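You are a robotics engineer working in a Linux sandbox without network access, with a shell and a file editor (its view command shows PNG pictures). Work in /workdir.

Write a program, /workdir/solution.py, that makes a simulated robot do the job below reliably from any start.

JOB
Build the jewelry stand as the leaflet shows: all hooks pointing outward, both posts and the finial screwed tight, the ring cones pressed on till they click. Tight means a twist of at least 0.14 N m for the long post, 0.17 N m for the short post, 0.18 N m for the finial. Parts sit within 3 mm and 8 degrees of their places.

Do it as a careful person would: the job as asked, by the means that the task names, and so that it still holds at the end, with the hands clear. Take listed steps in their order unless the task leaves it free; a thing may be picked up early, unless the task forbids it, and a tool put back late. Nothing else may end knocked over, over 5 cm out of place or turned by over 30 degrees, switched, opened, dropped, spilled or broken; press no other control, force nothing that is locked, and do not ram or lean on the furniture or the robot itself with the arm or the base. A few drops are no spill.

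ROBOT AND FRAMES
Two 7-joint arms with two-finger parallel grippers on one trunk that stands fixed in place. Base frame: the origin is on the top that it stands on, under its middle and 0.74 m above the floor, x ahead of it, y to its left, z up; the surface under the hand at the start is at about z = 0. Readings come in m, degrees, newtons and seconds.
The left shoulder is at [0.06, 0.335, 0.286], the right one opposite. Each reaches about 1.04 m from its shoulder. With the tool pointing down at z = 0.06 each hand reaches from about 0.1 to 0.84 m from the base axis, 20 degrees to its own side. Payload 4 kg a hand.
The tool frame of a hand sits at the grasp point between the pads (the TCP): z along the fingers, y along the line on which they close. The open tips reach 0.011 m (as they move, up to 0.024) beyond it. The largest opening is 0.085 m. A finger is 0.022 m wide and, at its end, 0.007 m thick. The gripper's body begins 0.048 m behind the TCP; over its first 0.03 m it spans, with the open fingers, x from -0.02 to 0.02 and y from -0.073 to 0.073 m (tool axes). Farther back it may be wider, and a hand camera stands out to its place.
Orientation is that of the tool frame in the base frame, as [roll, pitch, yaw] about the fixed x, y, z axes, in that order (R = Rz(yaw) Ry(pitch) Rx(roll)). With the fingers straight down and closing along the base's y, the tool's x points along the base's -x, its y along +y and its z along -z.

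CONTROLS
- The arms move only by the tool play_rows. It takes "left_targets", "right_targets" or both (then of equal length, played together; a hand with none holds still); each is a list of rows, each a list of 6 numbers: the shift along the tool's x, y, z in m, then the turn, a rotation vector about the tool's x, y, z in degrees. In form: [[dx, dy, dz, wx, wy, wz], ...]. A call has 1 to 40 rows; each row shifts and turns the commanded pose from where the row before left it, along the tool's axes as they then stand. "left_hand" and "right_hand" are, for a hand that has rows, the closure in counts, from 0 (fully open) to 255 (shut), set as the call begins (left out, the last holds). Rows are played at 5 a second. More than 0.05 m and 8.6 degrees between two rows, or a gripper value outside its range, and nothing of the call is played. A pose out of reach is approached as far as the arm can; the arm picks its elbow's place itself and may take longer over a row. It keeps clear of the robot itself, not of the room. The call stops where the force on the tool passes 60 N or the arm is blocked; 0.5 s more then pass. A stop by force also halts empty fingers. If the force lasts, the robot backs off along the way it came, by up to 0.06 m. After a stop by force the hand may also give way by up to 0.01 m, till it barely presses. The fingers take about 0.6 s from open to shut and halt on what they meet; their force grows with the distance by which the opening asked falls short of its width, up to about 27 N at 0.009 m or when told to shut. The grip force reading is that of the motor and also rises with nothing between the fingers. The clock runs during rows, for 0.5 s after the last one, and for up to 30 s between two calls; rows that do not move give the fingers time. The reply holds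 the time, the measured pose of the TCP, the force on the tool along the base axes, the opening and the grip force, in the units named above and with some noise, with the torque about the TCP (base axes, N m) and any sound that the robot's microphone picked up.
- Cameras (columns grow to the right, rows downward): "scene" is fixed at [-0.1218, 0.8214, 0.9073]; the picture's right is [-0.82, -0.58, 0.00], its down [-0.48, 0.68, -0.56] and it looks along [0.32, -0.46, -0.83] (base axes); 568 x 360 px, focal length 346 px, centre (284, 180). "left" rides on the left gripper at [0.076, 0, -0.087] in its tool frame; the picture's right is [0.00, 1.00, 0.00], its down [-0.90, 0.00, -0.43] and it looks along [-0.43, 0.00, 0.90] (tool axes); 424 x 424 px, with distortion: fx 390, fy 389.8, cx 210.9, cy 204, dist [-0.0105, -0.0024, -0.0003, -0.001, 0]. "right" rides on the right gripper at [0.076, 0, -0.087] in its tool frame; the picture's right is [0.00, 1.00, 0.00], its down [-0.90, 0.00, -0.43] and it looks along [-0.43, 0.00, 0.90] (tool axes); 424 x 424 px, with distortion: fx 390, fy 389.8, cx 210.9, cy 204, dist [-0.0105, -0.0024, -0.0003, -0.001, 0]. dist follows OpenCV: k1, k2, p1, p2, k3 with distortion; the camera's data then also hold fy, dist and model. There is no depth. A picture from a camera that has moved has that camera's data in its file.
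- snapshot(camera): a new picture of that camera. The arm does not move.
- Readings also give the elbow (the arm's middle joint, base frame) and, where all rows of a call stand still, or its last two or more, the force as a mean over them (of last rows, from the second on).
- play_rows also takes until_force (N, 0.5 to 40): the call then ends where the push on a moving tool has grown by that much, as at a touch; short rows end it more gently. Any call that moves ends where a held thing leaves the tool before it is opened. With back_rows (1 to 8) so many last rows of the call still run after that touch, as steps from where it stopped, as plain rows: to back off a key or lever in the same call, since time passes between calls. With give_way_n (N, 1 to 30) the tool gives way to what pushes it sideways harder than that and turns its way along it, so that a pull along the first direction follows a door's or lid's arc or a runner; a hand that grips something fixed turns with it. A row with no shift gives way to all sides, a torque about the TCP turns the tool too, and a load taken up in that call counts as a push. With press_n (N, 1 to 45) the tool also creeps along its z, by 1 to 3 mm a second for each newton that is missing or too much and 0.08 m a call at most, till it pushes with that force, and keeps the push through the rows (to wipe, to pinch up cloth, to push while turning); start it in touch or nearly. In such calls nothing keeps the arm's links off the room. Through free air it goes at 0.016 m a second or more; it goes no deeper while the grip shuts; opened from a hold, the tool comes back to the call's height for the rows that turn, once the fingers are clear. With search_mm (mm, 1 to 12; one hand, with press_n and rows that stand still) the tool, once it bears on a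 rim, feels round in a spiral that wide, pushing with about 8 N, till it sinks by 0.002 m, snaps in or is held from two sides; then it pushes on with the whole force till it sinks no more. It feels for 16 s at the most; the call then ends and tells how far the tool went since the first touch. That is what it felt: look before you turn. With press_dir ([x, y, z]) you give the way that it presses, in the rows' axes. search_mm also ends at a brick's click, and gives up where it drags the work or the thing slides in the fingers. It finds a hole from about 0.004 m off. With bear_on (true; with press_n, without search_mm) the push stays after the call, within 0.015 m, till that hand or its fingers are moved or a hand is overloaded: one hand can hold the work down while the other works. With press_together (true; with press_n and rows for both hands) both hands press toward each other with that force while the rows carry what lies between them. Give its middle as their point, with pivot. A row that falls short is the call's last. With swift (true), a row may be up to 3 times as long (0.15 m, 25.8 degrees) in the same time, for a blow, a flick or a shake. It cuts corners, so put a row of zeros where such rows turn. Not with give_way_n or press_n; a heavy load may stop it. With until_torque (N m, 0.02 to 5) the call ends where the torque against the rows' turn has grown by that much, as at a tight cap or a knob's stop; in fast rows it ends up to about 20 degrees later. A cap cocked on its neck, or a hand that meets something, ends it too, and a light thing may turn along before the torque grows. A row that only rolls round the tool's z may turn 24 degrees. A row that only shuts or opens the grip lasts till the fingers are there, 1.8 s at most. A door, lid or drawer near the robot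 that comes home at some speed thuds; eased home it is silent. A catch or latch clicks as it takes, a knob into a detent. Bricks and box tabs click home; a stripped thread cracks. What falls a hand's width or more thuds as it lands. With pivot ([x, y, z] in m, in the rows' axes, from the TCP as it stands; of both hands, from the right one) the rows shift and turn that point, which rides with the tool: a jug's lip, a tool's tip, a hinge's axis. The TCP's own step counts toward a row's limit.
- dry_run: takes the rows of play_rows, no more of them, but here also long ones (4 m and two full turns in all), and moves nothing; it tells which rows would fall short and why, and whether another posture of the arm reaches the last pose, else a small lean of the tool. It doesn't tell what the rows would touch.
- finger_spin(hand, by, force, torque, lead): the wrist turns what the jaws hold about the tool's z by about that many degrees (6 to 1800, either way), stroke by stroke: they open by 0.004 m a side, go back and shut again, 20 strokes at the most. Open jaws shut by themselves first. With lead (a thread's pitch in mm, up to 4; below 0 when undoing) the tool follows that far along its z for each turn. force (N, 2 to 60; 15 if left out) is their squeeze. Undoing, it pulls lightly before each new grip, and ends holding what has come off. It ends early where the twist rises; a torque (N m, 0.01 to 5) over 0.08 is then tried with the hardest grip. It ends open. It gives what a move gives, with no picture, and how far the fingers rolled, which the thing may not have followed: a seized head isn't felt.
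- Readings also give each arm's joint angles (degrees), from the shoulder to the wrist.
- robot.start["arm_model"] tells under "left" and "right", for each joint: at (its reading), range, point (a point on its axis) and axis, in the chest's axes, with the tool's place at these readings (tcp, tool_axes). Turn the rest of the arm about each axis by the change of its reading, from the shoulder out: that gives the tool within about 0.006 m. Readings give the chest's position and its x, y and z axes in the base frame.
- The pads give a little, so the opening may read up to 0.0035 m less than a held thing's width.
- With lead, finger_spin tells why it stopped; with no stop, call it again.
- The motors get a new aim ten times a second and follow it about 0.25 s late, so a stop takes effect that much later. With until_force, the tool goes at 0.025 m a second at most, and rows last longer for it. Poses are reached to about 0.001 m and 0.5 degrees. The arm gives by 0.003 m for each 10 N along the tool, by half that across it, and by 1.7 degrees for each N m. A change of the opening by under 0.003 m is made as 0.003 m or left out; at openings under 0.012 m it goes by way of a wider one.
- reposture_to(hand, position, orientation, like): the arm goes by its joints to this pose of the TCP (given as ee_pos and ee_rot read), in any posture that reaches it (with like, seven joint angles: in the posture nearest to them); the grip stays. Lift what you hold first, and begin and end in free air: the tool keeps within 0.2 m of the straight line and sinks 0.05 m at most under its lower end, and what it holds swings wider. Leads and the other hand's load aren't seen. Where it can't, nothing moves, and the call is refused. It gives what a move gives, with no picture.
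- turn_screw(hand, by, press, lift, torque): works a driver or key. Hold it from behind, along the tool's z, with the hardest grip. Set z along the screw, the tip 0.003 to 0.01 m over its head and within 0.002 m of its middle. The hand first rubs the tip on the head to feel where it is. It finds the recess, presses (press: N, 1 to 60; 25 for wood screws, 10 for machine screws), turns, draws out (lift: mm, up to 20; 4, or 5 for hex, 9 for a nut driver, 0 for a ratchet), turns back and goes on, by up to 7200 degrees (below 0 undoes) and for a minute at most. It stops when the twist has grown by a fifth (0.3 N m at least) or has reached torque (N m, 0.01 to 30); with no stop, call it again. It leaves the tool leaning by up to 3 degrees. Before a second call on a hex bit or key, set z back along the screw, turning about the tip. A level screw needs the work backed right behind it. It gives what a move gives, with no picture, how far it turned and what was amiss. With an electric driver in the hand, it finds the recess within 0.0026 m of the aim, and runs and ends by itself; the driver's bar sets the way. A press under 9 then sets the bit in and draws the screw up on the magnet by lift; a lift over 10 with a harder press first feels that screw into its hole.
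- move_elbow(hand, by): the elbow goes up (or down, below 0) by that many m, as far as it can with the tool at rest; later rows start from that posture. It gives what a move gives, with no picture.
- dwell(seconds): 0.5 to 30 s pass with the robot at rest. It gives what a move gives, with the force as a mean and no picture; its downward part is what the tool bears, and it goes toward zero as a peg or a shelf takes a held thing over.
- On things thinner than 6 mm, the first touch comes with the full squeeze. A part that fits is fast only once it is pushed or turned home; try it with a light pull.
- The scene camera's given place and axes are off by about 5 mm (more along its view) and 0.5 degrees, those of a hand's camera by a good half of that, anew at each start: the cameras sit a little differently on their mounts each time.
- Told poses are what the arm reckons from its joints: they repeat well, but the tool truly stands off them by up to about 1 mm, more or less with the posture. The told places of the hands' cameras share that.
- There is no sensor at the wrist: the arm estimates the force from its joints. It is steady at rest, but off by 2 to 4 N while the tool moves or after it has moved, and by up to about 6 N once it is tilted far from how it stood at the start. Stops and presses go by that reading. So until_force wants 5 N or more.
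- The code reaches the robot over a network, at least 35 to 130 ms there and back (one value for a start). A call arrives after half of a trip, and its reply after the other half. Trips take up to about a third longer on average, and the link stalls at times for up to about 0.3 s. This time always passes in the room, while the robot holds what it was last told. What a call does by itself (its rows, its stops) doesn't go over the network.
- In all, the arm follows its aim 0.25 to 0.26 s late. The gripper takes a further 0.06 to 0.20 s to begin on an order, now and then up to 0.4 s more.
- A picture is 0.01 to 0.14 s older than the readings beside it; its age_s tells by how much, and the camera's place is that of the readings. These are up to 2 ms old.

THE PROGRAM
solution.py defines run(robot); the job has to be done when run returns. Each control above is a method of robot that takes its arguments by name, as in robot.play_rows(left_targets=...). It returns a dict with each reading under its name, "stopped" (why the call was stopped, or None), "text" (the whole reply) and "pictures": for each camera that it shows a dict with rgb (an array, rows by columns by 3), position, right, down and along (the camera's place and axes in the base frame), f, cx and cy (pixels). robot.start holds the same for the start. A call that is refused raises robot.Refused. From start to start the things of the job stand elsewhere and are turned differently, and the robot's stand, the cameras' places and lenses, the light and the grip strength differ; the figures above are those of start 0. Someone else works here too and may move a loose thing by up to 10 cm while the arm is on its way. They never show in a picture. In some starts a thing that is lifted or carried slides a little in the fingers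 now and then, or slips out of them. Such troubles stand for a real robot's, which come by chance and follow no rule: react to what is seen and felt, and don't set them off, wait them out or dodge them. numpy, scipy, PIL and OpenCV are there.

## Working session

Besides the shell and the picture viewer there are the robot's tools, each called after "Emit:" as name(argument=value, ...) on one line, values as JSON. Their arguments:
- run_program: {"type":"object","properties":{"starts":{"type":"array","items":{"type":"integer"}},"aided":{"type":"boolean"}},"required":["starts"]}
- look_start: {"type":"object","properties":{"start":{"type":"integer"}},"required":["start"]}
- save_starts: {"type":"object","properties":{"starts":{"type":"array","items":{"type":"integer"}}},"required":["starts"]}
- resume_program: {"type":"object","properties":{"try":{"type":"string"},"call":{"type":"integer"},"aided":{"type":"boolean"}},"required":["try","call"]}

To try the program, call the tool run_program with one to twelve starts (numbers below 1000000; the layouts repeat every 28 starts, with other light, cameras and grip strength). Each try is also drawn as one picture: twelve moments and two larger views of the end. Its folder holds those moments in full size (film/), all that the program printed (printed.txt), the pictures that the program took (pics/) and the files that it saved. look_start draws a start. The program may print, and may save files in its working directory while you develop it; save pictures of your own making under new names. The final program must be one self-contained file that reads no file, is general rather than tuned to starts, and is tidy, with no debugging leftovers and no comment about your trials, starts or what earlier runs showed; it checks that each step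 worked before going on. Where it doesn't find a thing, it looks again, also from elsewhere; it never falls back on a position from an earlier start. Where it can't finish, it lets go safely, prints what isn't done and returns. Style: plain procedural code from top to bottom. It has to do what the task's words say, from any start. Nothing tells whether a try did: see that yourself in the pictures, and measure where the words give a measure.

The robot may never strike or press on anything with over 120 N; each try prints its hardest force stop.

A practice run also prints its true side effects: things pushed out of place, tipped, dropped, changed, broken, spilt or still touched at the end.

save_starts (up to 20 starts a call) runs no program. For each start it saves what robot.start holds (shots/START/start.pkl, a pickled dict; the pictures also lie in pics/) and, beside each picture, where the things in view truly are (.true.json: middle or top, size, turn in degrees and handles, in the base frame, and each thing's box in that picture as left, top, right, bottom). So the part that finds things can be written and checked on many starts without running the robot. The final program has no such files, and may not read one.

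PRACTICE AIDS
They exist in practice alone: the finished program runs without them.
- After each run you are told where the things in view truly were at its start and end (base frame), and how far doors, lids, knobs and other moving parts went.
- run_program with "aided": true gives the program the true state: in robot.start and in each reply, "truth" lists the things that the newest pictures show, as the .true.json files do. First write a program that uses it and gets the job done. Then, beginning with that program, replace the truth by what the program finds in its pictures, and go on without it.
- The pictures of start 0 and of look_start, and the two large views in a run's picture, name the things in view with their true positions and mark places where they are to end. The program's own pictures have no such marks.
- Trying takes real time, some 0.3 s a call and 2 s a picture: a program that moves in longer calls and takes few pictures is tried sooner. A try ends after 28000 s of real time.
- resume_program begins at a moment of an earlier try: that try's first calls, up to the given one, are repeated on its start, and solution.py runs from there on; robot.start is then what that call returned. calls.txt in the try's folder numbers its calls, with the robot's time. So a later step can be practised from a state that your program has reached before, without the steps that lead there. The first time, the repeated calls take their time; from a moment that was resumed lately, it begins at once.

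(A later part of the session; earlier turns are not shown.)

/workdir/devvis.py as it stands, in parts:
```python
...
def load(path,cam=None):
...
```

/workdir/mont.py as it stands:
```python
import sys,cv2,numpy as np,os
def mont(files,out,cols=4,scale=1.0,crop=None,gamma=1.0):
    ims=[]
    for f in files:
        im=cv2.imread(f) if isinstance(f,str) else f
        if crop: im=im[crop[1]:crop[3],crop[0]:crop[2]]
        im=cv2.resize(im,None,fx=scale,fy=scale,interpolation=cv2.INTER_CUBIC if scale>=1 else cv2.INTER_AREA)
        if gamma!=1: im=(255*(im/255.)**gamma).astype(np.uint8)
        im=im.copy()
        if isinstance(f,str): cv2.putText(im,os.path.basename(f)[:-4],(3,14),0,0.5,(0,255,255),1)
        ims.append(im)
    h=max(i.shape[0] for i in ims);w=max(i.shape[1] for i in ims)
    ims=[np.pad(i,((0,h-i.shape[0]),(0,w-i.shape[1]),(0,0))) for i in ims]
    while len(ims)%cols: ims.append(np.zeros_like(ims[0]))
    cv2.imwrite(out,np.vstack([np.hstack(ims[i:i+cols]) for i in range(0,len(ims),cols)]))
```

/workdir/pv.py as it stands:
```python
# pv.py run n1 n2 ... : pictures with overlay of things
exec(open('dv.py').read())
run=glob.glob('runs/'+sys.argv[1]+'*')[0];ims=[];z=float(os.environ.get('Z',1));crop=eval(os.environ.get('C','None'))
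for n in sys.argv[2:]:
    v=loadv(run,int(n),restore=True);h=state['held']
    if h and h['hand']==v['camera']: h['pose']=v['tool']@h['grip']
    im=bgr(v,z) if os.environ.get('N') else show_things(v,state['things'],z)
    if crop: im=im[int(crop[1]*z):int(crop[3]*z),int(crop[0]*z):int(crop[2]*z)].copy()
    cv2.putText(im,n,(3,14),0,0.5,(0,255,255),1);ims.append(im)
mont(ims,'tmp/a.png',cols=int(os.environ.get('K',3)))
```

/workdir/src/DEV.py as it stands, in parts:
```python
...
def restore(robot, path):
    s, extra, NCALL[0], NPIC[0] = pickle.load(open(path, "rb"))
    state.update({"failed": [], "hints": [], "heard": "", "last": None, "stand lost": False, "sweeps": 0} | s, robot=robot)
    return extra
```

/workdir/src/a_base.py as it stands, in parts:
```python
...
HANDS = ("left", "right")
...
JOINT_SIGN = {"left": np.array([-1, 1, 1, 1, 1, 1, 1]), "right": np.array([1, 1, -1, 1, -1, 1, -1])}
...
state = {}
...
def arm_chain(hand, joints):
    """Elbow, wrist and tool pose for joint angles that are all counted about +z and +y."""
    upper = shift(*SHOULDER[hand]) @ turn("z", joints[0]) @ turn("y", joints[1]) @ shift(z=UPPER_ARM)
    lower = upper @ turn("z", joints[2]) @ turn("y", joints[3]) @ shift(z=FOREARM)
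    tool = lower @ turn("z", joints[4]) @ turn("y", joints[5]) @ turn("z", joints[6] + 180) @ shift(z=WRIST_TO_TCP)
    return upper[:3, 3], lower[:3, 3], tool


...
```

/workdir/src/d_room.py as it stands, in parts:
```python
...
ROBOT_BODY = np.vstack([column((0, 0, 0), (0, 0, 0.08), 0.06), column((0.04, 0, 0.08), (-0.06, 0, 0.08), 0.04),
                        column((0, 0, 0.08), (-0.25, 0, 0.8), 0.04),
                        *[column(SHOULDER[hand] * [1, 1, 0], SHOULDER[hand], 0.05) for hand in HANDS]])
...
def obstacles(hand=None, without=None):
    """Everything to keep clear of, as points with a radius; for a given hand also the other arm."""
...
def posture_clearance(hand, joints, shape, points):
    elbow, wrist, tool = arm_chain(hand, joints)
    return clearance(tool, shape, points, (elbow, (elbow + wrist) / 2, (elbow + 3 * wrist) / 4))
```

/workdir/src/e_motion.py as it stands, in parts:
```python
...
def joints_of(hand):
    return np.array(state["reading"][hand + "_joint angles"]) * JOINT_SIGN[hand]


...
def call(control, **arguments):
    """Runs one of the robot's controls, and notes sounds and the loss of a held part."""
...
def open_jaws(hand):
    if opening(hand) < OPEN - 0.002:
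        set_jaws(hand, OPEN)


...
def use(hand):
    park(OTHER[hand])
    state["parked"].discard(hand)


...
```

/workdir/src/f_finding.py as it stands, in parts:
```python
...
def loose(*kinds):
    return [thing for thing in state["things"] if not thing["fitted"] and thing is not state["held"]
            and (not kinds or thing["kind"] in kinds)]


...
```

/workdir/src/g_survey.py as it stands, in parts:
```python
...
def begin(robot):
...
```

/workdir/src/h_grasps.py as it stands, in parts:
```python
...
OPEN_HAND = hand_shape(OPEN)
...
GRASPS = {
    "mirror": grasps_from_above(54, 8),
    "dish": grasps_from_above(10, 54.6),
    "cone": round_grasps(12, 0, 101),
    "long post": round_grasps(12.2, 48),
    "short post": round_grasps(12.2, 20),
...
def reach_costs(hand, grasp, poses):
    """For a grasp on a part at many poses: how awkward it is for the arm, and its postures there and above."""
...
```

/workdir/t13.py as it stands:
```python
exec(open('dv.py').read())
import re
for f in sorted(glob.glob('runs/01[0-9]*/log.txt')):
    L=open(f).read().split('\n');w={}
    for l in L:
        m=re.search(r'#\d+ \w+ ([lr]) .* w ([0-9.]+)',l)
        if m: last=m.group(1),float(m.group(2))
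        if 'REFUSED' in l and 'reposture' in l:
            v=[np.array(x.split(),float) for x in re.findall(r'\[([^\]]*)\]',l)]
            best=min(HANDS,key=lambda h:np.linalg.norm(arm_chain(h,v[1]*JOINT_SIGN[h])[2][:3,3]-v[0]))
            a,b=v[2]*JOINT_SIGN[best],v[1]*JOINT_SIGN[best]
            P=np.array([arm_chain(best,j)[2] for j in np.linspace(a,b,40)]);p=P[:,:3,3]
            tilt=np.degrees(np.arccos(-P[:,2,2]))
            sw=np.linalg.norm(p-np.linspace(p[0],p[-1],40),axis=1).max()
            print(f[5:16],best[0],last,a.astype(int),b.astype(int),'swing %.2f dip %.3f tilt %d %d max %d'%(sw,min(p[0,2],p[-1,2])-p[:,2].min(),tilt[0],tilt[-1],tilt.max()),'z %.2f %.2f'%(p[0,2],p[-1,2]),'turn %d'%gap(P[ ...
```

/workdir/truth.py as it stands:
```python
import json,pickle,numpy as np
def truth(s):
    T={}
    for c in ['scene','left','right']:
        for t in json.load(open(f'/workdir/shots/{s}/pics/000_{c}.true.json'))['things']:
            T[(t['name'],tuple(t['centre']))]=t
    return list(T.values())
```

```bash
cd /workdir && sed -i "s/if 'REFUSED' in l and 'reposture' in l:/if 'REFUSED' in l and 'reposture' in l and ' from ' in l:/" t13.py && python t13.py; grep -h REFUSED runs/0*/log.txt | grep -v " from " | cut -c1-200 | head
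```

```text
016_start0/ l ('l', 0.0241) [ -89   58   -3   97 -140  -83   15] [-44   0   0 143 -70  20  32] swing 0.16 dip 0.001 tilt 62 34 max 62 z 0.08 0.20 turn 91 dist 0.12
016_start0/ l ('l', 0.0241) [ -90   40   -2   96 -141  -98   28] [-76  46   0  90 -72  -7  14] swing 0.11 dip 0.000 tilt 63 46 max 63 z 0.24 0.14 turn 90 dist 0.43
016_start0/ l ('l', 0.0241) [ -89   33   -3   91 -140 -107   35] [-76  42   0  87 -70 -10  17] swing 0.12 dip 0.000 tilt 62 54 max 62 z 0.32 0.22 turn 92 dist 0.46
016_start2/ r ('r', 0.0236) [-26  30   0  93 117 -49 -18] [-26  20   0  91  78  -5 -16] swing 0.05 dip 0.000 tilt 49 70 max 70 z 0.28 0.46 turn 59 dist 0.29
016_start2/ r ('r', 0.0141) [-111   39   -3  131   43   54    8] [ 74  30   0 110 -35  74 148] swing 0.09 dip 0.000 tilt 45 44 max 45 z 0.09 0.19 turn 130 dist 0.48
016_start2/ l ('l', 0.0141) [-32  68  -4  42 -31  87 119] [-45  67   0  36 -41 110 -54] swing 0.01 dip 0.000 tilt 38 52 max 52 z 0.09 0.19 turn 160 dist 0.20
016_start2/ l ('l', 0.0141) [-40  50  -1  94  94 -32 -56] [-62  50   0  81  59  35 -13] swing 0.06 dip 0.001 tilt 45 40 max 45 z 0.09 0.11 turn 54 dist 0.08
016_start2/ l ('l', 0.0141) [-40  50  -1  94  94 -32 -56] [-62  47   0  79  53  37  -5] swing 0.07 dip 0.000 tilt 45 40 max 45 z 0.09 0.15 turn 54 dist 0.10
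016_start2/ l ('l', 0.0141) [-40  50  -1  94  94 -32 -56] [-62  41   0  74  44  45   7] swing 0.09 dip 0.000 tilt 45 40 max 48 z 0.09 0.24 turn 54 dist 0.17
016_start4/ r ('r', 0.014) [  68   29    0  112 -113  -32   70] [ 57  29   0 105 -22  12  68] swing 0.09 dip 0.000 tilt 37 35 max 47 z 0.17 0.18 turn 106 dist 0.30
016_start4/ r ('r', 0.014) [  68   29    0  112 -113  -32   70] [ 57  26   0 101 -26  15  75] swing 0.10 dip 0.000 tilt 37 39 max 49 z 0.17 0.24 turn 109 dist 0.33
016_start4/ r ('r', 0.014) [  68   29    0  112 -113  -32   70] [ 68  24   0  98 -55  17  70] swing 0.07 dip 0.000 tilt 37 49 max 51 z 0.17 0.30 turn 75 dist 0.30
  154.2   REFUSED reposture_to reposture_to was refused: it found no way there; nothing moved
  158.1   REFUSED reposture_to reposture_to was refused: it found no way there; nothing moved
  161.9   REFUSED reposture_to reposture_to was refused: it found no way there; nothing moved
```

```bash
cd /workdir && cat b.sh build.sh; cat > src/T_b.py <<'E'
CASES = [("left", [-89,58,0,97,-140,-83,15], [-44,0,0,143,-70,20,32]),
 ("left", [-90,40,0,96,-141,-98,28], [-76,46,0,90,-72,-7,14]),
 ("left", [-40,50,0,94,94,-32,-56], [-62,50,0,81,59,35,-13]),
 ("left", [-40,50,0,94,94,-32,-56], [-62,41,0,74,44,45,7]),
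 ("left", [-32,68,0,42,-31,87,119], [-45,67,0,36,-41,110,-54]),
 ("right", [-26,30,0,93,117,-49,-18], [-26,20,0,91,78,-5,-16]),
 ("right", [68,29,0,112,-113,-32,70], [57,29,0,105,-22,12,68]),
 ("right", [68,29,0,112,-113,-32,70], [68,24,0,98,-55,17,70])]
def rp(hand, j):
    tool = arm_chain(hand, j)[2]
    try:
        call("reposture_to", hand=hand, position=tool[:3, 3].tolist(), like=(j * JOINT_SIGN[hand]).tolist(),
         orientation=Rotation.from_matrix(tool[:3, :3]).as_euler("xyz", degrees=True).tolist())
    except Blocked: return False
    return True
def creep(hand, g, tag):
    out = []
    for n in (1, 2, 4):
        a = joints_of(hand)
        res = []
        for j in np.linspace(a, g, n + 1)[1:]:
            ok = rp(hand, j)
            res.append((int(j[5]), ok and int(np.abs(joints_of(hand) - j).max())))
        out.append(res)
        if np.abs(joints_of(hand) - g).max() < 15: break
    print(tag, out, joints_of(hand).round().astype(int).tolist())
def run(robot):
    begin(robot)
    for hand, a, b in CASES:
        use(hand)
        a, b = np.array(a, float), np.array(b, float)
        a[1] -= 15; b[1] -= 15
        creep(hand, a, "  to start")
        creep(hand, b, "CASE")
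E
./b.sh b
```

```text
#!/bin/bash
# b.sh test-file 'python lines appended'
cd /workdir; ./build.sh src/DEV.py src/T_$1.py; shift; for l in "$@"; do echo "$l" >> solution.py; done
#!/bin/bash
# build.sh [extra files...] -> solution.py
cd /workdir && cat src/[a-z]_*.py "$@" > solution.py && python -m py_compile solution.py && wc -l solution.py
1623 solution.py
```

Emit:
run_program(starts=[0])

```text
start 0: the program ran to its end; ended at 118 s after 19 calls; force stops 0; side effects: none; picture: runs/017_start0/film.png
truly, at the start (base frame, m): marble slab middle [0.29, 0.25, 0.016], turned -90.0 degrees; earring dish middle [0.132, 0.675, 0.013], turned -169.0 degrees; two-sided mirror middle [0.369, 0.499, 0.041], turned -87.0 degrees; six-way hub middle [0.46, 0.276, 0.013], turned -48.0 degrees; long hook middle [0.39, -0.033, 0.007], turned -126.0 degrees; long hook middle [0.508, 0.093, 0.007], turned 133.0 degrees; long hook middle [0.411, -0.163, 0.007], turned 1.0 degrees; four-way hub middle [0.47, 0.625, 0.013], turned 163.0 degrees; short hook middle [0.338, 0.62, 0.007], turned 101.0 degrees; short hook middle [0.231, 0.755, 0.007], turned 95.0 degrees; short hook middle [0.244, 0.452, 0.007], turned -80.0 degrees; short hook middle [0.591, 0.5, 0.007], turned -21.0 degrees; ring cone middle [0.243, 0.037, 0.008], turned -134.0 degrees; ring cone middle [0.163, 0.281, 0.008], turned 9.0 degrees; ring cone middle [0.115, -0.003, 0.008], turned -116.0 degrees; long post middle [0.472, 0.167, 0.054], turned -111.0 degrees
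truly, at the end (base frame, m): marble slab middle [0.29, 0.25, 0.016], turned -90.0 degrees; earring dish middle [0.132, 0.675, 0.013], turned -169.0 degrees; two-sided mirror middle [0.369, 0.499, 0.041], turned -87.0 degrees; six-way hub middle [0.46, 0.276, 0.013], turned -48.0 degrees; long hook middle [0.39, -0.033, 0.007], turned -126.0 degrees; long hook middle [0.508, 0.093, 0.007], turned 133.0 degrees; long hook middle [0.411, -0.163, 0.007], turned 1.0 degrees; four-way hub middle [0.47, 0.625, 0.013], turned 163.0 degrees; short hook middle [0.338, 0.62, 0.007], turned 101.0 degrees; short hook middle [0.231, 0.755, 0.007], turned 95.0 degrees; short hook middle [0.244, 0.452, 0.007], turned -80.0 degrees; short hook middle [0.591, 0.5, 0.007], turned -21.0 degrees; ring cone middle [0.243, 0.037, 0.008], turned -134.0 degrees; ring cone middle [0.163, 0.281, 0.008], turned 9.0 degrees; long post middle [0.472, 0.167, 0.054], turned -111.0 degrees; short post middle [0.476, 0.451, 0.013], turned 111.0 degrees
  to start [[(-83, 2)]] [-88, 43, -2, 97, -139, -84, 14]
CASE [[(20, 0)]] [-44, -15, 0, 143, -70, 20, 32]
  to start [[(-98, 3)]] [-88, 25, -3, 96, -140, -99, 27]
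CASE [[(-7, 1)]] [-75, 31, -2, 90, -71, -8, 13]
  to start [[(-32, 1)]] [-39, 35, -1, 94, 94, -32, -55]
CASE [[(35, 0)]] [-62, 35, 0, 81, 60, 35, -14]
  to start [[(-32, 2)]] [-38, 35, -2, 94, 95, -31, -56]
CASE [[(45, 1)]] [-61, 26, -2, 74, 45, 45, 6]
  to start [[(87, 1)]] [-32, 53, -1, 42, -30, 87, 119]
CASE [[(110, 0)]] [-45, 52, -1, 35, -41, 110, -54]
  to start [[(-49, 0)]] [-26, 15, 0, 93, 117, -49, -18]
CASE [[(-5, 3)]] [-26, 5, 0, 91, 74, -5, -12]
  to start [[(-32, 1)]] [67, 14, 1, 112, -114, -32, 70]
CASE [[(12, 2)]] [54, 14, 3, 105, -23, 12, 69]
  to start [[(-32, 2)]] [66, 14, 2, 112, -113, -32, 70]
CASE [[(17, 4)]] [64, 9, 5, 98, -55, 18, 70]
```

```bash
cd /workdir && cat >> t13.py <<'E'
            g=P[:,2,:3];ang=lambda u,v:np.degrees(np.arccos(np.clip(u@v,-1,1)))
            from scipy.spatial.transform import Slerp
            S=Slerp([0,1],Rotation.from_matrix(P[[0,-1],:3,:3]))(np.linspace(0,1,40))
            dev=np.degrees((S.inv()*Rotation.from_matrix(P[:,:3,:3])).magnitude()).max()
            print('      g: end %d, max from start %d, from end %d, from both %d; slerp dev %d'%(ang(g[0],g[-1]),ang(g,g[0]).max(),ang(g,g[-1]).max(),np.minimum(ang(g,g[0]),ang(g,g[-1])).max(),dev))
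E
python t13.py | cut -c1-100
```

```text
016_start0/ l ('l', 0.0241) [ -89   58   -3   97 -140  -83   15] [-44   0   0 143 -70  20  32] swing
      g: end 53, max from start 53, from end 53, from both 26; slerp dev 10
016_start0/ l ('l', 0.0241) [ -90   40   -2   96 -141  -98   28] [-76  46   0  90 -72  -7  14] swing
      g: end 44, max from start 44, from end 44, from both 21; slerp dev 15
016_start0/ l ('l', 0.0241) [ -89   33   -3   91 -140 -107   35] [-76  42   0  87 -70 -10  17] swing
      g: end 39, max from start 39, from end 39, from both 19; slerp dev 18
016_start2/ r ('r', 0.0236) [-26  30   0  93 117 -49 -18] [-26  20   0  91  78  -5 -16] swing 0.05 d
      g: end 20, max from start 20, from end 20, from both 11; slerp dev 4
016_start2/ r ('r', 0.0141) [-111   39   -3  131   43   54    8] [ 74  30   0 110 -35  74 148] swing
      g: end 89, max from start 89, from end 89, from both 55; slerp dev 62
016_start2/ l ('l', 0.0141) [-32  68  -4  42 -31  87 119] [-45  67   0  36 -41 110 -54] swing 0.01 d
      g: end 90, max from start 90, from end 90, from both 59; slerp dev 11
016_start2/ l ('l', 0.0141) [-40  50  -1  94  94 -32 -56] [-62  50   0  81  59  35 -13] swing 0.06 d
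      g: end 53, max from start 53, from end 53, from both 27; slerp dev 8
016_start2/ l ('l', 0.0141) [-40  50  -1  94  94 -32 -56] [-62  47   0  79  53  37  -5] swing 0.07 d
      g: end 53, max from start 53, from end 53, from both 28; slerp dev 11
016_start2/ l ('l', 0.0141) [-40  50  -1  94  94 -32 -56] [-62  41   0  74  44  45   7] swing 0.09 d
      g: end 54, max from start 54, from end 54, from both 29; slerp dev 16
016_start4/ r ('r', 0.014) [  68   29    0  112 -113  -32   70] [ 57  29   0 105 -22  12  68] swing 
      g: end 24, max from start 24, from end 26, from both 15; slerp dev 9
016_start4/ r ('r', 0.014) [  68   29    0  112 -113  -32   70] [ 57  26   0 101 -26  15  75] swing 
      g: end 26, max from start 26, from end 28, from both 17; slerp dev 10
016_start4/ r ('r', 0.014) [  68   29    0  112 -113  -32   70] [ 68  24   0  98 -55  17  70] swing 
      g: end 12, max from start 13, from end 12, from both 9; slerp dev 7
```

```bash
cd /workdir && awk '$1>=148 && $1<=172' runs/016_start0/log.txt | cut -c1-170; cat > src/T_b.py <<'E'
def rp(hand, j, like=True):
    j = np.array(j, float)
    tool = arm_chain(hand, j)[2]
    try:
        call("reposture_to", hand=hand, position=tool[:3, 3].tolist(), **({"like": (j * JOINT_SIGN[hand]).tolist()} if like else {}),
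         orientation=Rotation.from_matrix(tool[:3, :3]).as_euler("xyz", degrees=True).tolist())
    except Blocked: return False
    return joints_of(hand).round().astype(int).tolist()
def run(robot):
    restore(robot, "/workdir/runs/016_start0/c0066.pkl")
    h = "left"
    A, B = np.array([-90,40,0,96,-141,-98,28.]), np.array([-76,46,0,90,-72,-7,14.])
    print("to A", rp(h, A))
    for t in (1, 0.9, 0.8, 0.7, 0.5):
        r = rp(h, A + (B - A) * t)
        print(t, r)
        if r: print(" back", rp(h, A))
    for q6 in (-20, 10, 20, 35):
        r = rp(h, [*B[:5], q6, B[6]])
        print("q6", q6, r)
        if r: print(" back", rp(h, A))
    print("no like", rp(h, B, False)); print(" back", rp(h, A))
    state["held"] = None
    open_jaws(h)
    print("empty", rp(h, B))
E
./b.sh b
```

```text
  148.4   #73 play_r l {'hand': 255} [0.2436, 0.036, 0.0207] F [-3.3, -4.7, 3.9] w 0.0241  
  148.4 gripped 0.0241 0.024 [ 0.0001  0.0002 -0.0009]
  150.2   #74 play_r l  [0.2438, 0.0364, 0.0798] F [-3.1, -4.8, -0.8] w 0.0241  
  150.2 CHECKPOINT cone 74
  150.2   REFUSED reposture_to [0.235 0.023 0.203] [ 44.   0.   0. 143. -70.  20.  32.] from [  89.   58.   -3.   97. -140.  -83.   15.] reposture_to was refused: it foun
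  150.2 travel reposture_to was refused: it found no way there; nothing moved
  152.4   #75 repost l  [0.245, 0.036, 0.24] F [-2.8, -3.8, -1.3] w 0.0241 2.0 
  152.4   REFUSED reposture_to [ 0.271 -0.387  0.147] [ 76.  46.   0.  90. -72.  -7.  14.] from [  90.   40.   -2.   96. -141.  -98.   28.] reposture_to was refused: it f
  152.4 travel reposture_to was refused: it found no way there; nothing moved
  154.1   #76 repost l  [0.2459, 0.0356, 0.32] F [-1.7, -5.0, -0.3] w 0.0241 3.0 
  154.1   REFUSED reposture_to [ 0.295 -0.408  0.218] [ 76.  42.   0.  87. -70. -10.  17.] from [  89.   33.   -3.   91. -140. -107.   35.] reposture_to was refused: it f
  154.1 travel reposture_to was refused: it found no way there; nothing moved
  154.1 TROUBLE the left arm finds no clear way
  154.1 CHECKPOINT cone 76
  159.4   #77 repost l  [0.4688, -0.0162, 0.3347] F [-0.3, -2.7, -0.4] w 0.0241 2.0 
  164.2   #78 repost l  [0.2335, 0.022, 0.3628] F [1.4, -1.6, -2.8] w 0.0241 1.0 
  169.5   #79 repost l  [0.2198, 0.009, 0.2465] F [-1.7, -2.3, -1.6] w 0.0241 1.0 
  171.3   #80 repost l  [0.2196, 0.0087, 0.086] F [-1.4, -2.2, -0.6] w 0.0241 0.0 
  171.3   #81 picture 23 left
  171.3 grip 0.9859 0.5525 loosely 1.0 [-0.0012  0.      0.0012] [-0.0958  0.0004  0.0677]
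1614 solution.py
```

```bash
cd /workdir && sed -i 's/c0066/c0074/' src/T_b.py && ./b.sh b
```

```text
1614 solution.py
```

Emit:
resume_program(try="016_start0", call=74)

```text
start 0: the program ran to its end; ended at 213 s after 19 calls; force stops 0; side effects: none; picture: runs/018_start0/film.png
truly, at the start (base frame, m): marble slab middle [0.29, 0.25, 0.016], turned -90.0 degrees; earring dish middle [0.132, 0.675, 0.013], turned -169.0 degrees; two-sided mirror middle [0.369, 0.499, 0.041], turned -87.0 degrees; six-way hub middle [0.46, 0.276, 0.013], turned -48.0 degrees; long hook middle [0.39, -0.033, 0.007], turned -126.0 degrees; long hook middle [0.508, 0.093, 0.007], turned 133.0 degrees; long hook middle [0.411, -0.163, 0.007], turned 1.0 degrees; four-way hub middle [0.47, 0.625, 0.013], turned 163.0 degrees; short hook middle [0.338, 0.62, 0.007], turned 101.0 degrees; short hook middle [0.231, 0.755, 0.007], turned 95.0 degrees; short hook middle [0.244, 0.452, 0.007], turned -80.0 degrees; short hook middle [0.591, 0.5, 0.007], turned -21.0 degrees; ring cone middle [0.243, 0.037, 0.008], turned -134.0 degrees; ring cone middle [0.163, 0.281, 0.008], turned 9.0 degrees; ring cone middle [0.115, -0.003, 0.008], turned -116.0 degrees; long post middle [0.472, 0.167, 0.054], turned -111.0 degrees
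truly, at the end (base frame, m): marble slab middle [0.29, 0.25, 0.016], turned -90.0 degrees; earring dish middle [0.262, 0.358, 0.031], turned 142.0 degrees; two-sided mirror middle [0.336, 0.35, 0.059], turned -90.0 degrees; six-way hub middle [0.46, 0.276, 0.013], turned -48.0 degrees; long hook middle [0.39, -0.033, 0.007], turned -126.0 degrees; long hook middle [0.511, 0.095, 0.005], turned 127.0 degrees; long hook middle [0.411, -0.163, 0.007], turned 1.0 degrees; long hook middle [0.222, -0.179, 0.007], turned -167.0 degrees; four-way hub middle [0.47, 0.625, 0.013], turned 163.0 degrees; short hook middle [0.338, 0.62, 0.007], turned 101.0 degrees; short hook middle [0.231, 0.755, 0.007], turned 95.0 degrees; short hook middle [0.244, 0.452, 0.007], turned -80.0 degrees; short hook middle [0.591, 0.5, 0.007], turned -21.0 degrees; ring cone middle [0.472, 0.128, 0.008], turned 59.0 degrees; ring cone middle [0.163, 0.281, 0.008], turned 9.0 degrees; ring cone middle [0.115, -0.003, 0.008], turned -116.0 degrees
to A [-88, 40, -2, 96, -140, -99, 27]
1 False
0.9 [-77, 46, -1, 91, -78, -17, 15]
 back [-88, 40, -3, 96, -140, -99, 27]
0.8 [-78, 45, -1, 91, -85, -26, 17]
 back [-88, 40, -3, 96, -140, -99, 27]
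0.7 [-79, 44, -2, 92, -92, -35, 18]
 back [-90, 40, 1, 96, -141, -98, 28]
0.5 [-82, 43, -1, 93, -106, -53, 20]
 back [-89, 40, -2, 96, -140, -99, 27]
q6 -20 [-75, 46, -1, 90, -72, -20, 14]
 back [-89, 40, -2, 96, -140, -99, 27]
q6 10 False
q6 20 False
q6 35 False
no like [-56, 52, -35, 89, -74, -28, 34]
 back [-88, 40, -2, 96, -140, -99, 27]
empty [-78, 46, 3, 90, -72, -5, 13]
```

```bash
cd /workdir && python - <<'E'
s=open('src/T_b.py').read()
s=s[:s.index('    A, B =')]+'''    A = np.array([-90,33,0,91,-140,-107,35.])
    print(rp(h, A), rp(h, [-30,5,0,91,-140,-100,35.]), rp(h, [-10,20,0,100,-90,-60,35.]))
    H = np.array([-10,20,0,110,-90,-60,35.])
    def t(name, a, b):
        r0 = rp(h, a); r = rp(h, b)
        print(name, bool(r0), r)
    for q in (-30, -15, -10, -5, 5, 15, 30, 60):
        t(("q6", q), H, [*H[:5], q, H[6]])
    for q in (-45, -100, -140):
        t(("q7", q), H, [*H[:6], q])
    G = np.array([-10,20,0,120,-20,-20,35.])
    rp(h, H)
    for q in (-10, 10, 30, 60):
        t(("G q6", q), G, [*G[:5], q, G[6]])
'''
open('src/T_b.py','w').write(s)
E
./b.sh b
```

```text
1614 solution.py
```

Emit:
resume_program(try="016_start0", call=74)

```text
start 0: the program ran to its end; ended at 242 s after 34 calls; force stops 0; side effects: jt cone0 is still touched; picture: runs/019_start0/film.png
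truly, at the start (base frame, m): marble slab middle [0.29, 0.25, 0.016], turned -90.0 degrees; earring dish middle [0.132, 0.675, 0.013], turned -169.0 degrees; two-sided mirror middle [0.369, 0.499, 0.041], turned -87.0 degrees; six-way hub middle [0.46, 0.276, 0.013], turned -48.0 degrees; long hook middle [0.39, -0.033, 0.007], turned -126.0 degrees; long hook middle [0.508, 0.093, 0.007], turned 133.0 degrees; long hook middle [0.411, -0.163, 0.007], turned 1.0 degrees; four-way hub middle [0.47, 0.625, 0.013], turned 163.0 degrees; short hook middle [0.338, 0.62, 0.007], turned 101.0 degrees; short hook middle [0.231, 0.755, 0.007], turned 95.0 degrees; short hook middle [0.244, 0.452, 0.007], turned -80.0 degrees; short hook middle [0.591, 0.5, 0.007], turned -21.0 degrees; ring cone middle [0.243, 0.037, 0.008], turned -134.0 degrees; ring cone middle [0.163, 0.281, 0.008], turned 9.0 degrees; ring cone middle [0.115, -0.003, 0.008], turned -116.0 degrees; long post middle [0.472, 0.167, 0.054], turned -111.0 degrees
truly, at the end (base frame, m): marble slab middle [0.29, 0.25, 0.016], turned -90.0 degrees; earring dish middle [0.262, 0.358, 0.031], turned 142.0 degrees; two-sided mirror middle [0.336, 0.35, 0.059], turned -90.0 degrees; six-way hub middle [0.46, 0.276, 0.013], turned -48.0 degrees; long hook middle [0.508, 0.093, 0.007], turned 133.0 degrees; long hook middle [0.411, -0.163, 0.007], turned 1.0 degrees; long hook middle [0.222, -0.179, 0.007], turned -167.0 degrees; four-way hub middle [0.47, 0.625, 0.013], turned 163.0 degrees; short hook middle [0.338, 0.62, 0.007], turned 101.0 degrees; short hook middle [0.231, 0.755, 0.007], turned 95.0 degrees; short hook middle [0.244, 0.452, 0.007], turned -80.0 degrees; short hook middle [0.591,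 0.5, 0.007], turned -21.0 degrees; ring cone middle [0.272, 0.203, 0.147], turned 0.0 degrees; ring cone middle [0.163, 0.281, 0.008], turned 9.0 degrees; ring cone middle [0.115, -0.003, 0.008], turned -116.0 degrees; long post middle [0.472, 0.167, 0.054], turned -111.0 degrees
[-88, 33, -3, 91, -139, -108, 34] [-32, 5, 3, 91, -140, -100, 35] [-11, 20, 1, 100, -90, -60, 35]
('q6', -30) True [-9, 20, 0, 110, -90, -30, 36]
('q6', -15) True [-10, 20, 0, 110, -89, -14, 34]
('q6', -10) True [-9, 20, -1, 110, -89, -10, 34]
('q6', -5) True [-10, 20, 1, 110, -90, -5, 34]
('q6', 5) True False
('q6', 15) True False
('q6', 30) True False
('q6', 60) True False
('q7', -45) True [-10, 20, 0, 110, -90, -60, -45]
('q7', -100) True [-12, 20, 2, 110, -90, -59, -100]
('q7', -140) True False
('G q6', -10) True [-8, 20, -2, 120, -20, -10, 36]
('G q6', 10) True [-10, 20, 0, 120, -21, 10, 36]
('G q6', 30) True [-10, 20, 0, 120, -20, 30, 35]
('G q6', 60) True [-8, 20, -2, 120, -19, 60, 34]
```

```bash
cd /workdir && cat > t14.py <<'E'
exec(open('dv.py').read())
H=[-10,20,0,110,-90,-60,35];G=[-10,20,0,120,-20,-20,35];A=[-90,40,0,96,-141,-98,28];B=[-76,46,0,90,-72,-7,14]
C=[('left',H,H[:5]+[q,35],q<0) for q in (-5,5,30)]+[('left',H,H[:6]+[q],q>-120) for q in (-100,-140)]+[('left',G,G[:5]+[60,35],True)]
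C+=[('left',A,B,False),('left',A,[-77,46,0,91,-78,-17,15],True),('left',A,B[:5]+[-20,14],True),('left',A,B[:5]+[10,14],False)]
C+=[('left',[-89,58,-3,97,-140,-83,15],[-44,0,0,143,-70,20,32],False),('right',[-26,30,0,93,117,-49,-18],[-26,20,0,91,78,-5,-16],False),('right',[-111,39,-3,131,43,54,8],[74,30,0,110,-35,74,148],False),
('left',[-32,68,-4,42,-31,87,119],[-45,67,0,36,-41,110,-54],False),('left',[-40,50,-1,94,94,-32,-56],[-62,50,0,81,59,35,-13],False),('right',[68,29,0,112,-113,-32,70],[57,29,0,105,-22,12,68],False),('right',[68,29,0,112,-113,-32,70],[68,24,0,98,-55,17,70],False),
('left',[-72,56,-3,86,41,-16,-27],[-82,57,0,47,21,108,34],True)]
for h,a,b,ok in C:
    P=np.array([arm_chain(h,j)[2] for j in np.linspace(a,b,41)]);g=P[:,2,:3];p=P[:,:3,3]
    d=p[-1]-p[0];t=((p-p[0])@d/(d@d+1e-9)).clip(0,1);sw=np.linalg.norm(p-p[0]-t[:,None]*d,axis=1).max()
    R=Rotation.from_matrix(P[-1,:3,:3]@P[0,:3,:3].T)
    print('OK ' if ok else 'NO ',g[0].round(2),g[20].round(2),g[-1].round(2),p[0].round(2),p[-1].round(2),'sw %.2f'%sw,R.as_rotvec(degrees=True).round())
E
python t14.py
```

```text
OK  [ 0.9   0.31 -0.32] [ 0.72  0.43 -0.54] [ 0.49  0.6  -0.64] [0.6  0.51 0.38] [0.68 0.25 0.28] sw 0.03 [-35.   6. -42.]
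NO  [ 0.9   0.31 -0.32] [ 0.68  0.46 -0.57] [ 0.39  0.66 -0.64] [0.6  0.51 0.38] [0.67 0.2  0.28] sw 0.05 [-41.   7. -50.]
NO  [ 0.9   0.31 -0.32] [ 0.58  0.53 -0.62] [ 0.18  0.81 -0.56] [0.6  0.51 0.38] [0.61 0.08 0.31] sw 0.09 [-57.  10. -69.]
OK  [ 0.9   0.31 -0.32] [ 0.06  0.95 -0.32] [-0.85  0.42 -0.32] [0.6  0.51 0.38] [0.6  0.51 0.38] sw 0.00 [ -71. -106.   43.]
NO  [ 0.9   0.31 -0.32] [-0.27  0.91 -0.32] [-0.92 -0.23 -0.32] [0.6  0.51 0.38] [0.6  0.51 0.38] sw 0.00 [ -92. -138.   56.]
OK  [ 0.81 -0.3  -0.51] [ 0.38  0.   -0.93] [-0.17  0.39 -0.91] [0.67 0.26 0.28] [0.29 0.2  0.16] sw 0.07 [ -8.  78. -18.]
NO  [ 0.9   0.02 -0.43] [ 0.66  0.46 -0.59] [ 0.45  0.57 -0.69] [0.25 0.04 0.25] [ 0.27 -0.38  0.14] sw 0.10 [-41.  26. -78.]
OK  [ 0.9   0.02 -0.43] [ 0.69  0.42 -0.58] [ 0.51  0.55 -0.66] [0.25 0.04 0.25] [ 0.31 -0.36  0.14] sw 0.08 [-40.  18. -71.]
OK  [ 0.9   0.02 -0.43] [ 0.72  0.44 -0.54] [ 0.59  0.53 -0.6 ] [0.25 0.04 0.25] [ 0.34 -0.37  0.17] sw 0.08 [-37.  13. -73.]
NO  [ 0.9   0.02 -0.43] [ 0.57  0.49 -0.65] [ 0.24  0.62 -0.75] [0.25 0.04 0.25] [ 0.18 -0.38  0.12] sw 0.13 [-46.  42. -84.]
NO  [ 0.89  0.01 -0.46] [ 0.49  0.32 -0.81] [ 0.23  0.52 -0.82] [0.25 0.04 0.08] [0.23 0.03 0.2 ] sw 0.16 [-42.  39. -70.]
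NO  [ 0.38 -0.66 -0.64] [ 0.36 -0.81 -0.46] [ 0.47 -0.82 -0.34] [ 0.5  -0.77  0.28] [ 0.7  -0.67  0.46] sw 0.04 [-18. -11.  56.]
NO  [-0.71  0.   -0.7 ] [-0.15  0.61 -0.78] [ 0.7   0.   -0.72] [ 0.14 -0.55  0.09] [ 0.3  -0.11  0.19] sw 0.06 [-97.  30.  82.]
NO  [ 0.62  0.   -0.79] [-0.01  0.71 -0.71] [-0.79  0.   -0.61] [ 0.47 -0.15  0.09] [ 0.31 -0.19  0.19] sw 0.01 [109.  39. 112.]
NO  [ 0.71  0.01 -0.7 ] [ 0.49 -0.46 -0.74] [ 0.09 -0.64 -0.76] [ 0.45 -0.22  0.09] [ 0.52 -0.21  0.11] sw 0.04 [ 37. -39.  10.]
NO  [ 0.61  0.01 -0.79] [ 0.72 -0.13 -0.68] [ 0.44 -0.37 -0.82] [0.11 0.21 0.17] [0.41 0.17 0.18] sw 0.09 [  -1.   28. -103.]
NO  [ 0.61  0.01 -0.79] [ 0.76  0.1  -0.65] [ 0.76 -0.05 -0.65] [0.11 0.21 0.17] [0.38 0.26 0.3 ] sw 0.06 [ 13.   2. -74.]
OK  [ 0.78 -0.02 -0.62] [ 0.09 -0.42 -0.9 ] [-0.62 -0.   -0.79] [ 0.22 -0.43  0.08] [ 0.23 -0.15  0.2 ] sw 0.11 [ 88. -19. -19.]
```

```bash
cd /workdir && python - <<'E'
s=open('src/T_b.py').read()
s=s[:s.index('    def t(name')]+'''    print(rp(h, H))
    for q in (-20, -5, 5, 15, 30): print("q6", q, rp(h, [*H[:5], q, H[6]]))
    print(rp(h, H))
    for q in (-60, -120, -140): print("q7", q, rp(h, [*H[:6], q]))
    print(rp(h, H))
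    print("far", rp(h, [*H[:6], 150]), rp(h, [*H[:6], -25]), rp(h, [*H[:6], -100]))
'''
open('src/T_b.py','w').write(s)
E
./b.sh b
```

```text
1609 solution.py
```

Emit:
resume_program(try="016_start0", call=74)

```text
start 0: the program ran to its end; ended at 170 s after 17 calls; force stops 0; side effects: jt cone0 is still touched; picture: runs/020_start0/film.png
truly, at the start (base frame, m): marble slab middle [0.29, 0.25, 0.016], turned -90.0 degrees; earring dish middle [0.132, 0.675, 0.013], turned -169.0 degrees; two-sided mirror middle [0.369, 0.499, 0.041], turned -87.0 degrees; six-way hub middle [0.46, 0.276, 0.013], turned -48.0 degrees; long hook middle [0.39, -0.033, 0.007], turned -126.0 degrees; long hook middle [0.508, 0.093, 0.007], turned 133.0 degrees; long hook middle [0.411, -0.163, 0.007], turned 1.0 degrees; four-way hub middle [0.47, 0.625, 0.013], turned 163.0 degrees; short hook middle [0.338, 0.62, 0.007], turned 101.0 degrees; short hook middle [0.231, 0.755, 0.007], turned 95.0 degrees; short hook middle [0.244, 0.452, 0.007], turned -80.0 degrees; short hook middle [0.591, 0.5, 0.007], turned -21.0 degrees; ring cone middle [0.243, 0.037, 0.008], turned -134.0 degrees; ring cone middle [0.163, 0.281, 0.008], turned 9.0 degrees; ring cone middle [0.115, -0.003, 0.008], turned -116.0 degrees; long post middle [0.472, 0.167, 0.054], turned -111.0 degrees
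truly, at the end (base frame, m): marble slab middle [0.29, 0.25, 0.016], turned -90.0 degrees; earring dish middle [0.262, 0.358, 0.031], turned 142.0 degrees; two-sided mirror middle [0.336, 0.35, 0.059], turned -90.0 degrees; six-way hub middle [0.46, 0.276, 0.013], turned -48.0 degrees; long hook middle [0.39, -0.033, 0.007], turned -126.0 degrees; long hook middle [0.508, 0.093, 0.007], turned 133.0 degrees; long hook middle [0.411, -0.163, 0.007], turned 1.0 degrees; long hook middle [0.222, -0.179, 0.007], turned -167.0 degrees; four-way hub middle [0.47, 0.625, 0.013], turned 163.0 degrees; short hook middle [0.338, 0.62, 0.007], turned 101.0 degrees; short hook middle [0.231, 0.755, 0.007], turned 95.0 degrees; short hook middle [0.244, 0.452, 0.007], turned -80.0 degrees; short hook middle [0.591, 0.5, 0.007], turned -21.0 degrees; ring cone middle [0.609, 0.055, 0.294], turned 119.0 degrees; ring cone middle [0.163, 0.281, 0.008], turned 9.0 degrees; ring cone middle [0.115, -0.003, 0.008], turned -116.0 degrees
[-88, 33, -3, 91, -139, -108, 34] [-32, 5, 3, 91, -140, -100, 35] [-11, 20, 1, 100, -90, -60, 35]
[-10, 20, 1, 110, -90, -59, 35]
q6 -20 [-9, 20, -1, 110, -89, -20, 34]
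q6 -5 [-8, 20, -2, 110, -90, -6, 35]
q6 5 [-9, 20, -2, 110, -90, 4, 35]
q6 15 [-9, 20, -1, 110, -91, 15, 36]
q6 30 [-9, 20, -1, 110, -89, 30, 34]
False
q7 -60 False
q7 -120 False
q7 -140 False
False
far False False False
```

```bash
cd /workdir && cat > t12.py <<'E'
exec(open('dv.py').read())
def note(*a): print(*a)
for f in ('runs/016_start0/c0162.pkl',sorted(glob.glob('runs/016_start2/c01[34]*.pkl'))[0]):
    s,_,n,_=pickle.load(open(f,'rb'));state.update(s);print(f,len(state['failed']))
    for th in loose('cone'):
        print(th['pose'][:3,3],th['pose'][:3,2])
        pts=obstacles(without=th)
        for h in HANDS:
            for i,g in enumerate(GRASPS['cone']):
                c,j=reach_costs(h,g,th['pose'][None])
                if np.isfinite(c[0]):
                    tool=arm_chain(h,j[0,0])[2]
                    parts={'body':ROBOT_BODY,'rest':pts[len(ROBOT_BODY):]}
                    print('  ',h,i,round(c[0]),j[0,0].round(),{k:(round(posture_clearance(h,j[0,0],g['shape'],p),3),round(posture_clearance(h,j[0,1],OPEN_HAND,p),3)) for k,p in parts.items()})
E
python t12.py | sed 's/np.float64//g'; python pv.py 016_start0 34 35 36 37
```

```text
runs/016_start0/c0162.pkl 1
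[0.1073 0.0253 0.0147] [ 0.2414 -0.9515 -0.1909]
   left 11 1 [-79.  50.   0.  98.  -2.  63.  -2.] {'body': ((-0.022), (-0.022)), 'rest': ((0.013), 0.03)}
   left 13 1 [-80.  37.   0. 119.  -1.  35.  -3.] {'body': ((-0.044), (-0.024)), 'rest': ((0.025), 0.03)}
   right 14 6 [ 84.  38.   0. 116.  -5.  34. -15.] {'body': ((-0.044), (-0.024)), 'rest': ((0.024), 0.03)}
runs/016_start2/c0136.pkl 0
[ 0.567  -0.5956  0.0147] [-0.8501  0.4908 -0.1908]
   right 4 2 [-25.  67.   0. 135.   4. -85.   2.] {'body': ((0.004), 0.03), 'rest': ((0.004), 0.03)}
   right 6 2 [-25.  59.   0. 134.   4. -69.   1.] {'body': ((0.004), 0.03), 'rest': ((0.004), 0.03)}
   right 8 1 [-26.  53.   0. 131.   4. -53.   0.] {'body': ((0.003), 0.03), 'rest': ((0.003), 0.03)}
   right 10 67 [-27.  44.   0. 118.   8. -12.  -5.] {'body': ((0.013), 0.03), 'rest': ((0.013), 0.03)}
   right 12 1 [-27.  46.   0.  96.  -1.  27.   4.] {'body': ((0.025), 0.03), 'rest': ((0.025), 0.03)}
   right 14 1 [-28.  57.   0.  68.   0.  64.   2.] {'body': ((0.024), 0.03), 'rest': ((0.024), 0.03)}
[ 0.1363 -0.3164  0.0147] [ 0.3427 -0.9199 -0.1909]
   left 15 6 [-84.  57.   0.  67.   3.  47. -16.] {'body': ((-0.052), (-0.052)), 'rest': ((0.024), 0.03)}
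```

View /workdir/tmp/a.png

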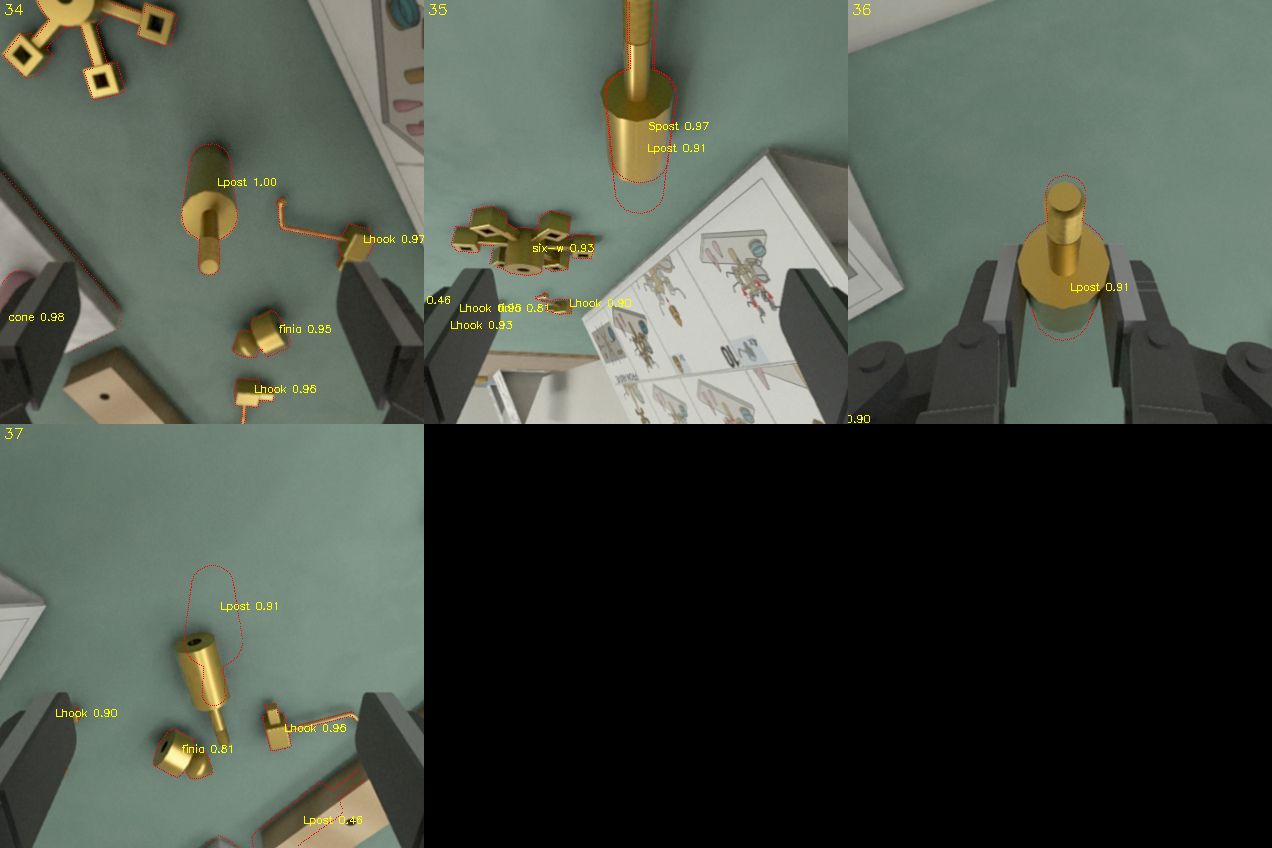

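```bash
cd /workdir && grep -h " spot " runs/016*/log.txt | awk '{k=($4 ~ /^[0-9]/)?$3:$3"_"$4; m=($4 ~ /^[0-9]/)?$4:$5; s=($4 ~ /^[0-9]/)?$5:$6; a[k]=a[k]" "substr(m,1,4)"/"substr(s,1,3)} END{for(k in a) print k,a[k]}'; for r in 2 4; do awk '$1>=546' runs/016_start$r/log.txt | grep -E "CHECKPOINT seat| at \[|search_mm| grip | hub | sits " | cut -c1-150 | awk '/ grip /{g=$0} / hub /{h=$3" "$4} /CHECKPOINT seat/{print "--",h,"|",g} / at \[/{printf "%s ", $0} /search_mm/{printf " SEARCH "} / sits /{print ""; print $0}' | sed 's/  */ /g'; done | cut -c1-220
```

```text
dish  0.97/1.0 0.82/1.0 0.96/1.0 0.91/1.0
long_post  0.90/1.0 0.61/0.8 0.88/1.0 0.82/1.0
mirror  1.0/1.0 0.96/1.0 0.98/1.0
long_hook  0.91/1.0 0.90/1.0 0.91/1.0 0.84/1.0 0.92/0.9 0.84/1.0 0.79/1.0 0.82/1.0 0.84/1.0 0.86/1.0 0.87/1.0 0.63/1.0 0.87/1.0 0.86/1.0 0.89/1.0 0.92/1.0 0.90/1.0 0.85/1.0 0.89/1.0 0.83/1.0 0.82/1.0 0.91/1.0 0.70/1.0
cone  1.0/0.7 0.98/1.0 1.0/1.0 1.0/0.9 0.79/1.0 1.0/0.9 0.88/1.0 1.0/1.0 1.0/0.7 0.83/1.0 1.0/0.8 0.72/1.0 1.0/0.9 0.87/1.0
six-way_hub  0.63/1.0 0.84/1.0

 546.2 sits 0.8969 0.905 [0.0002 0.0001 0.0005] 0.292
-- 0.832 0.4207 | 572.5 grip 0.7419 0.5827 loosely 0.9103 [-0.0007 0.0001 -0.0003] [-0.2873 1.5872 0.4421]
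 575.3 at [-0.0002 0.0001 0.0154] 577.9 at [ 0.0001 -0.0001 -0.0011] 
 582.8 sits 0.8562 0.8361 [0.0003 0.0002 0.0013] 1.5619
-- 0.8237 0.4707 | 613.1 grip 0.6959 0.5175 loosely 0.8591 [-0. 0.0001 -0.0007] [-0.2486 0.9792 0.3939]
 616.0 at [0.0002 0. 0.0155] 618.6 at [ 0.0007 -0.0004 -0.0008] 
 622.8 sits 0.942 0.7077 [0.0001 0.0001 0.0003] 0.7867
-- 0.7619 0.235 | 657.9 grip 0.7842 0.7151 loosely 0.7875 [0.0008 0.0001 0.0002] [-0.2026 -0.0099 0.0572]
 660.8 at [-0.0001 -0.0008 0.0157] 663.4 at [0.0006 0.0003 0.0007] 
 668.2 sits 0.6882 0.8709 [-0.0002 0. 0.0005] 4.0382
-- 0.8049 0.3733 | 728.6 grip 0.7692 0.6603 loosely 0.7925 [-0.0006 0.0002 -0.0005] [-0.3023 3.3764 0.1285]
 731.5 at [ 0.0001 -0.0002 0.0162] 734.2 at [ 0.0004 -0.0001 0.001 ] 
 738.4 sits 0.7826 0.6364 [ 0.0001 -0. 0.0001] 1.2024
-- six-way hub | 553.1 grip 0.1893 0.537 loosely 0.8052 [ 0.0004 -0. 0.0073] [-0.8705 -0.6952 7.118 ]
 555.8 at [-0.0002 0. 0.0418] 557.5 at [0.0006 0.0002 0.039 ] SEARCH 562.1 at [-0.0008 -0.0007 0.0237] 562.1 at [-0.0008 -0.0007 0.0237] SEARCH 568.6 at [-0.0004 0.0002 0.0005] 568.6 at [-0.0004 0.0002 0.0005] 
 573.1 sits 0.8608 0.8778 [-0.0002 0.0001 -0. ] 1.1501
-- 0.8885 0.4433 | 594.1 grip 0.724 0.7083 loosely 0.724 [-0.0003 0.0002 -0.0001] [-0.178 1.9854 -0.1758]
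 597.1 at [-0. -0.0001 0.0152] 599.7 at [ 0.0006 -0.0004 -0.0008] 
 604.5 sits 0.5275 0.7703 [-0.0001 -0.0002 0.001 ] 3.5137
-- 0.7879 0.3064 | 650.0 grip 0.7355 0.5699 loosely 0.8471 [-0.0007 0. -0.0009] [-0.1864 1.1549 0.3541]
 652.9 at [-0.0006 0.0006 0.0155] 655.6 at [0.0005 0. 0.0003] 
 660.3 sits 0.7548 0.8158 [-0.0001 0. 0.0007] 0.9813
-- 0.9148 0.3684 | 733.6 grip 0.6078 0.6602 loosely 0.6287 [-0.0007 0.0001 -0.0002] [-0.0512 3.0774 -0.2707]
 736.7 at [ 0.0002 -0.0007 0.0161] 739.6 at [-0.0002 -0.0005 -0.0005] 
 744.0 sits 0.67 0.7575 [ 0.0001 -0.0001 0.0001] 1.499
-- 0.8207 0.4513 | 769.6 grip 0.7685 0.6591 loosely 0.8128 [-0.0009 -0.0002 -0.0005] [-0.2874 4.3291 0.7468]
 772.6 at [-0. 0.0004 0.0149] 774.4 at [ 0.0008 -0.0003 0.0117] SEARCH 779.5 at [ 0.0018 -0.0004 -0.0005] 779.5 at [ 0.0018 -0.0004 -0.0005] 
 783.8 sits 0.5983 0.8897 [0.0001 0.0006 0.0004] 2.9173
-- 0.8254 0.507 | 888.3 grip 0.6856 0.6299 loosely 0.7268 [ 0.0005 -0. -0. ] [-0.0989 -2.4405 0.2122]
 891.2 at [0. 0.0004 0.0162] 894.2 at [-0.0002 0.0002 0.0001] 
 898.5 sits 0.8579 0.7262 [ 0. -0.0001 0. ] 1.3866
-- 0.6925 0.311 | 932.9 grip 0.2246 0.6013 loosely 0.7107 [ 0.0012 -0.0001 0.003 ] [-0.2494 1.3556 0.3937]
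 935.8 at [0.0001 0. 0.017 ] 938.0 at [0.0012 0.0005 0.0128] SEARCH 955.2 at [ 0.0009 -0.0008 0.0012] 955.2 at [ 0.0009 -0.0008 0.0012] 
```

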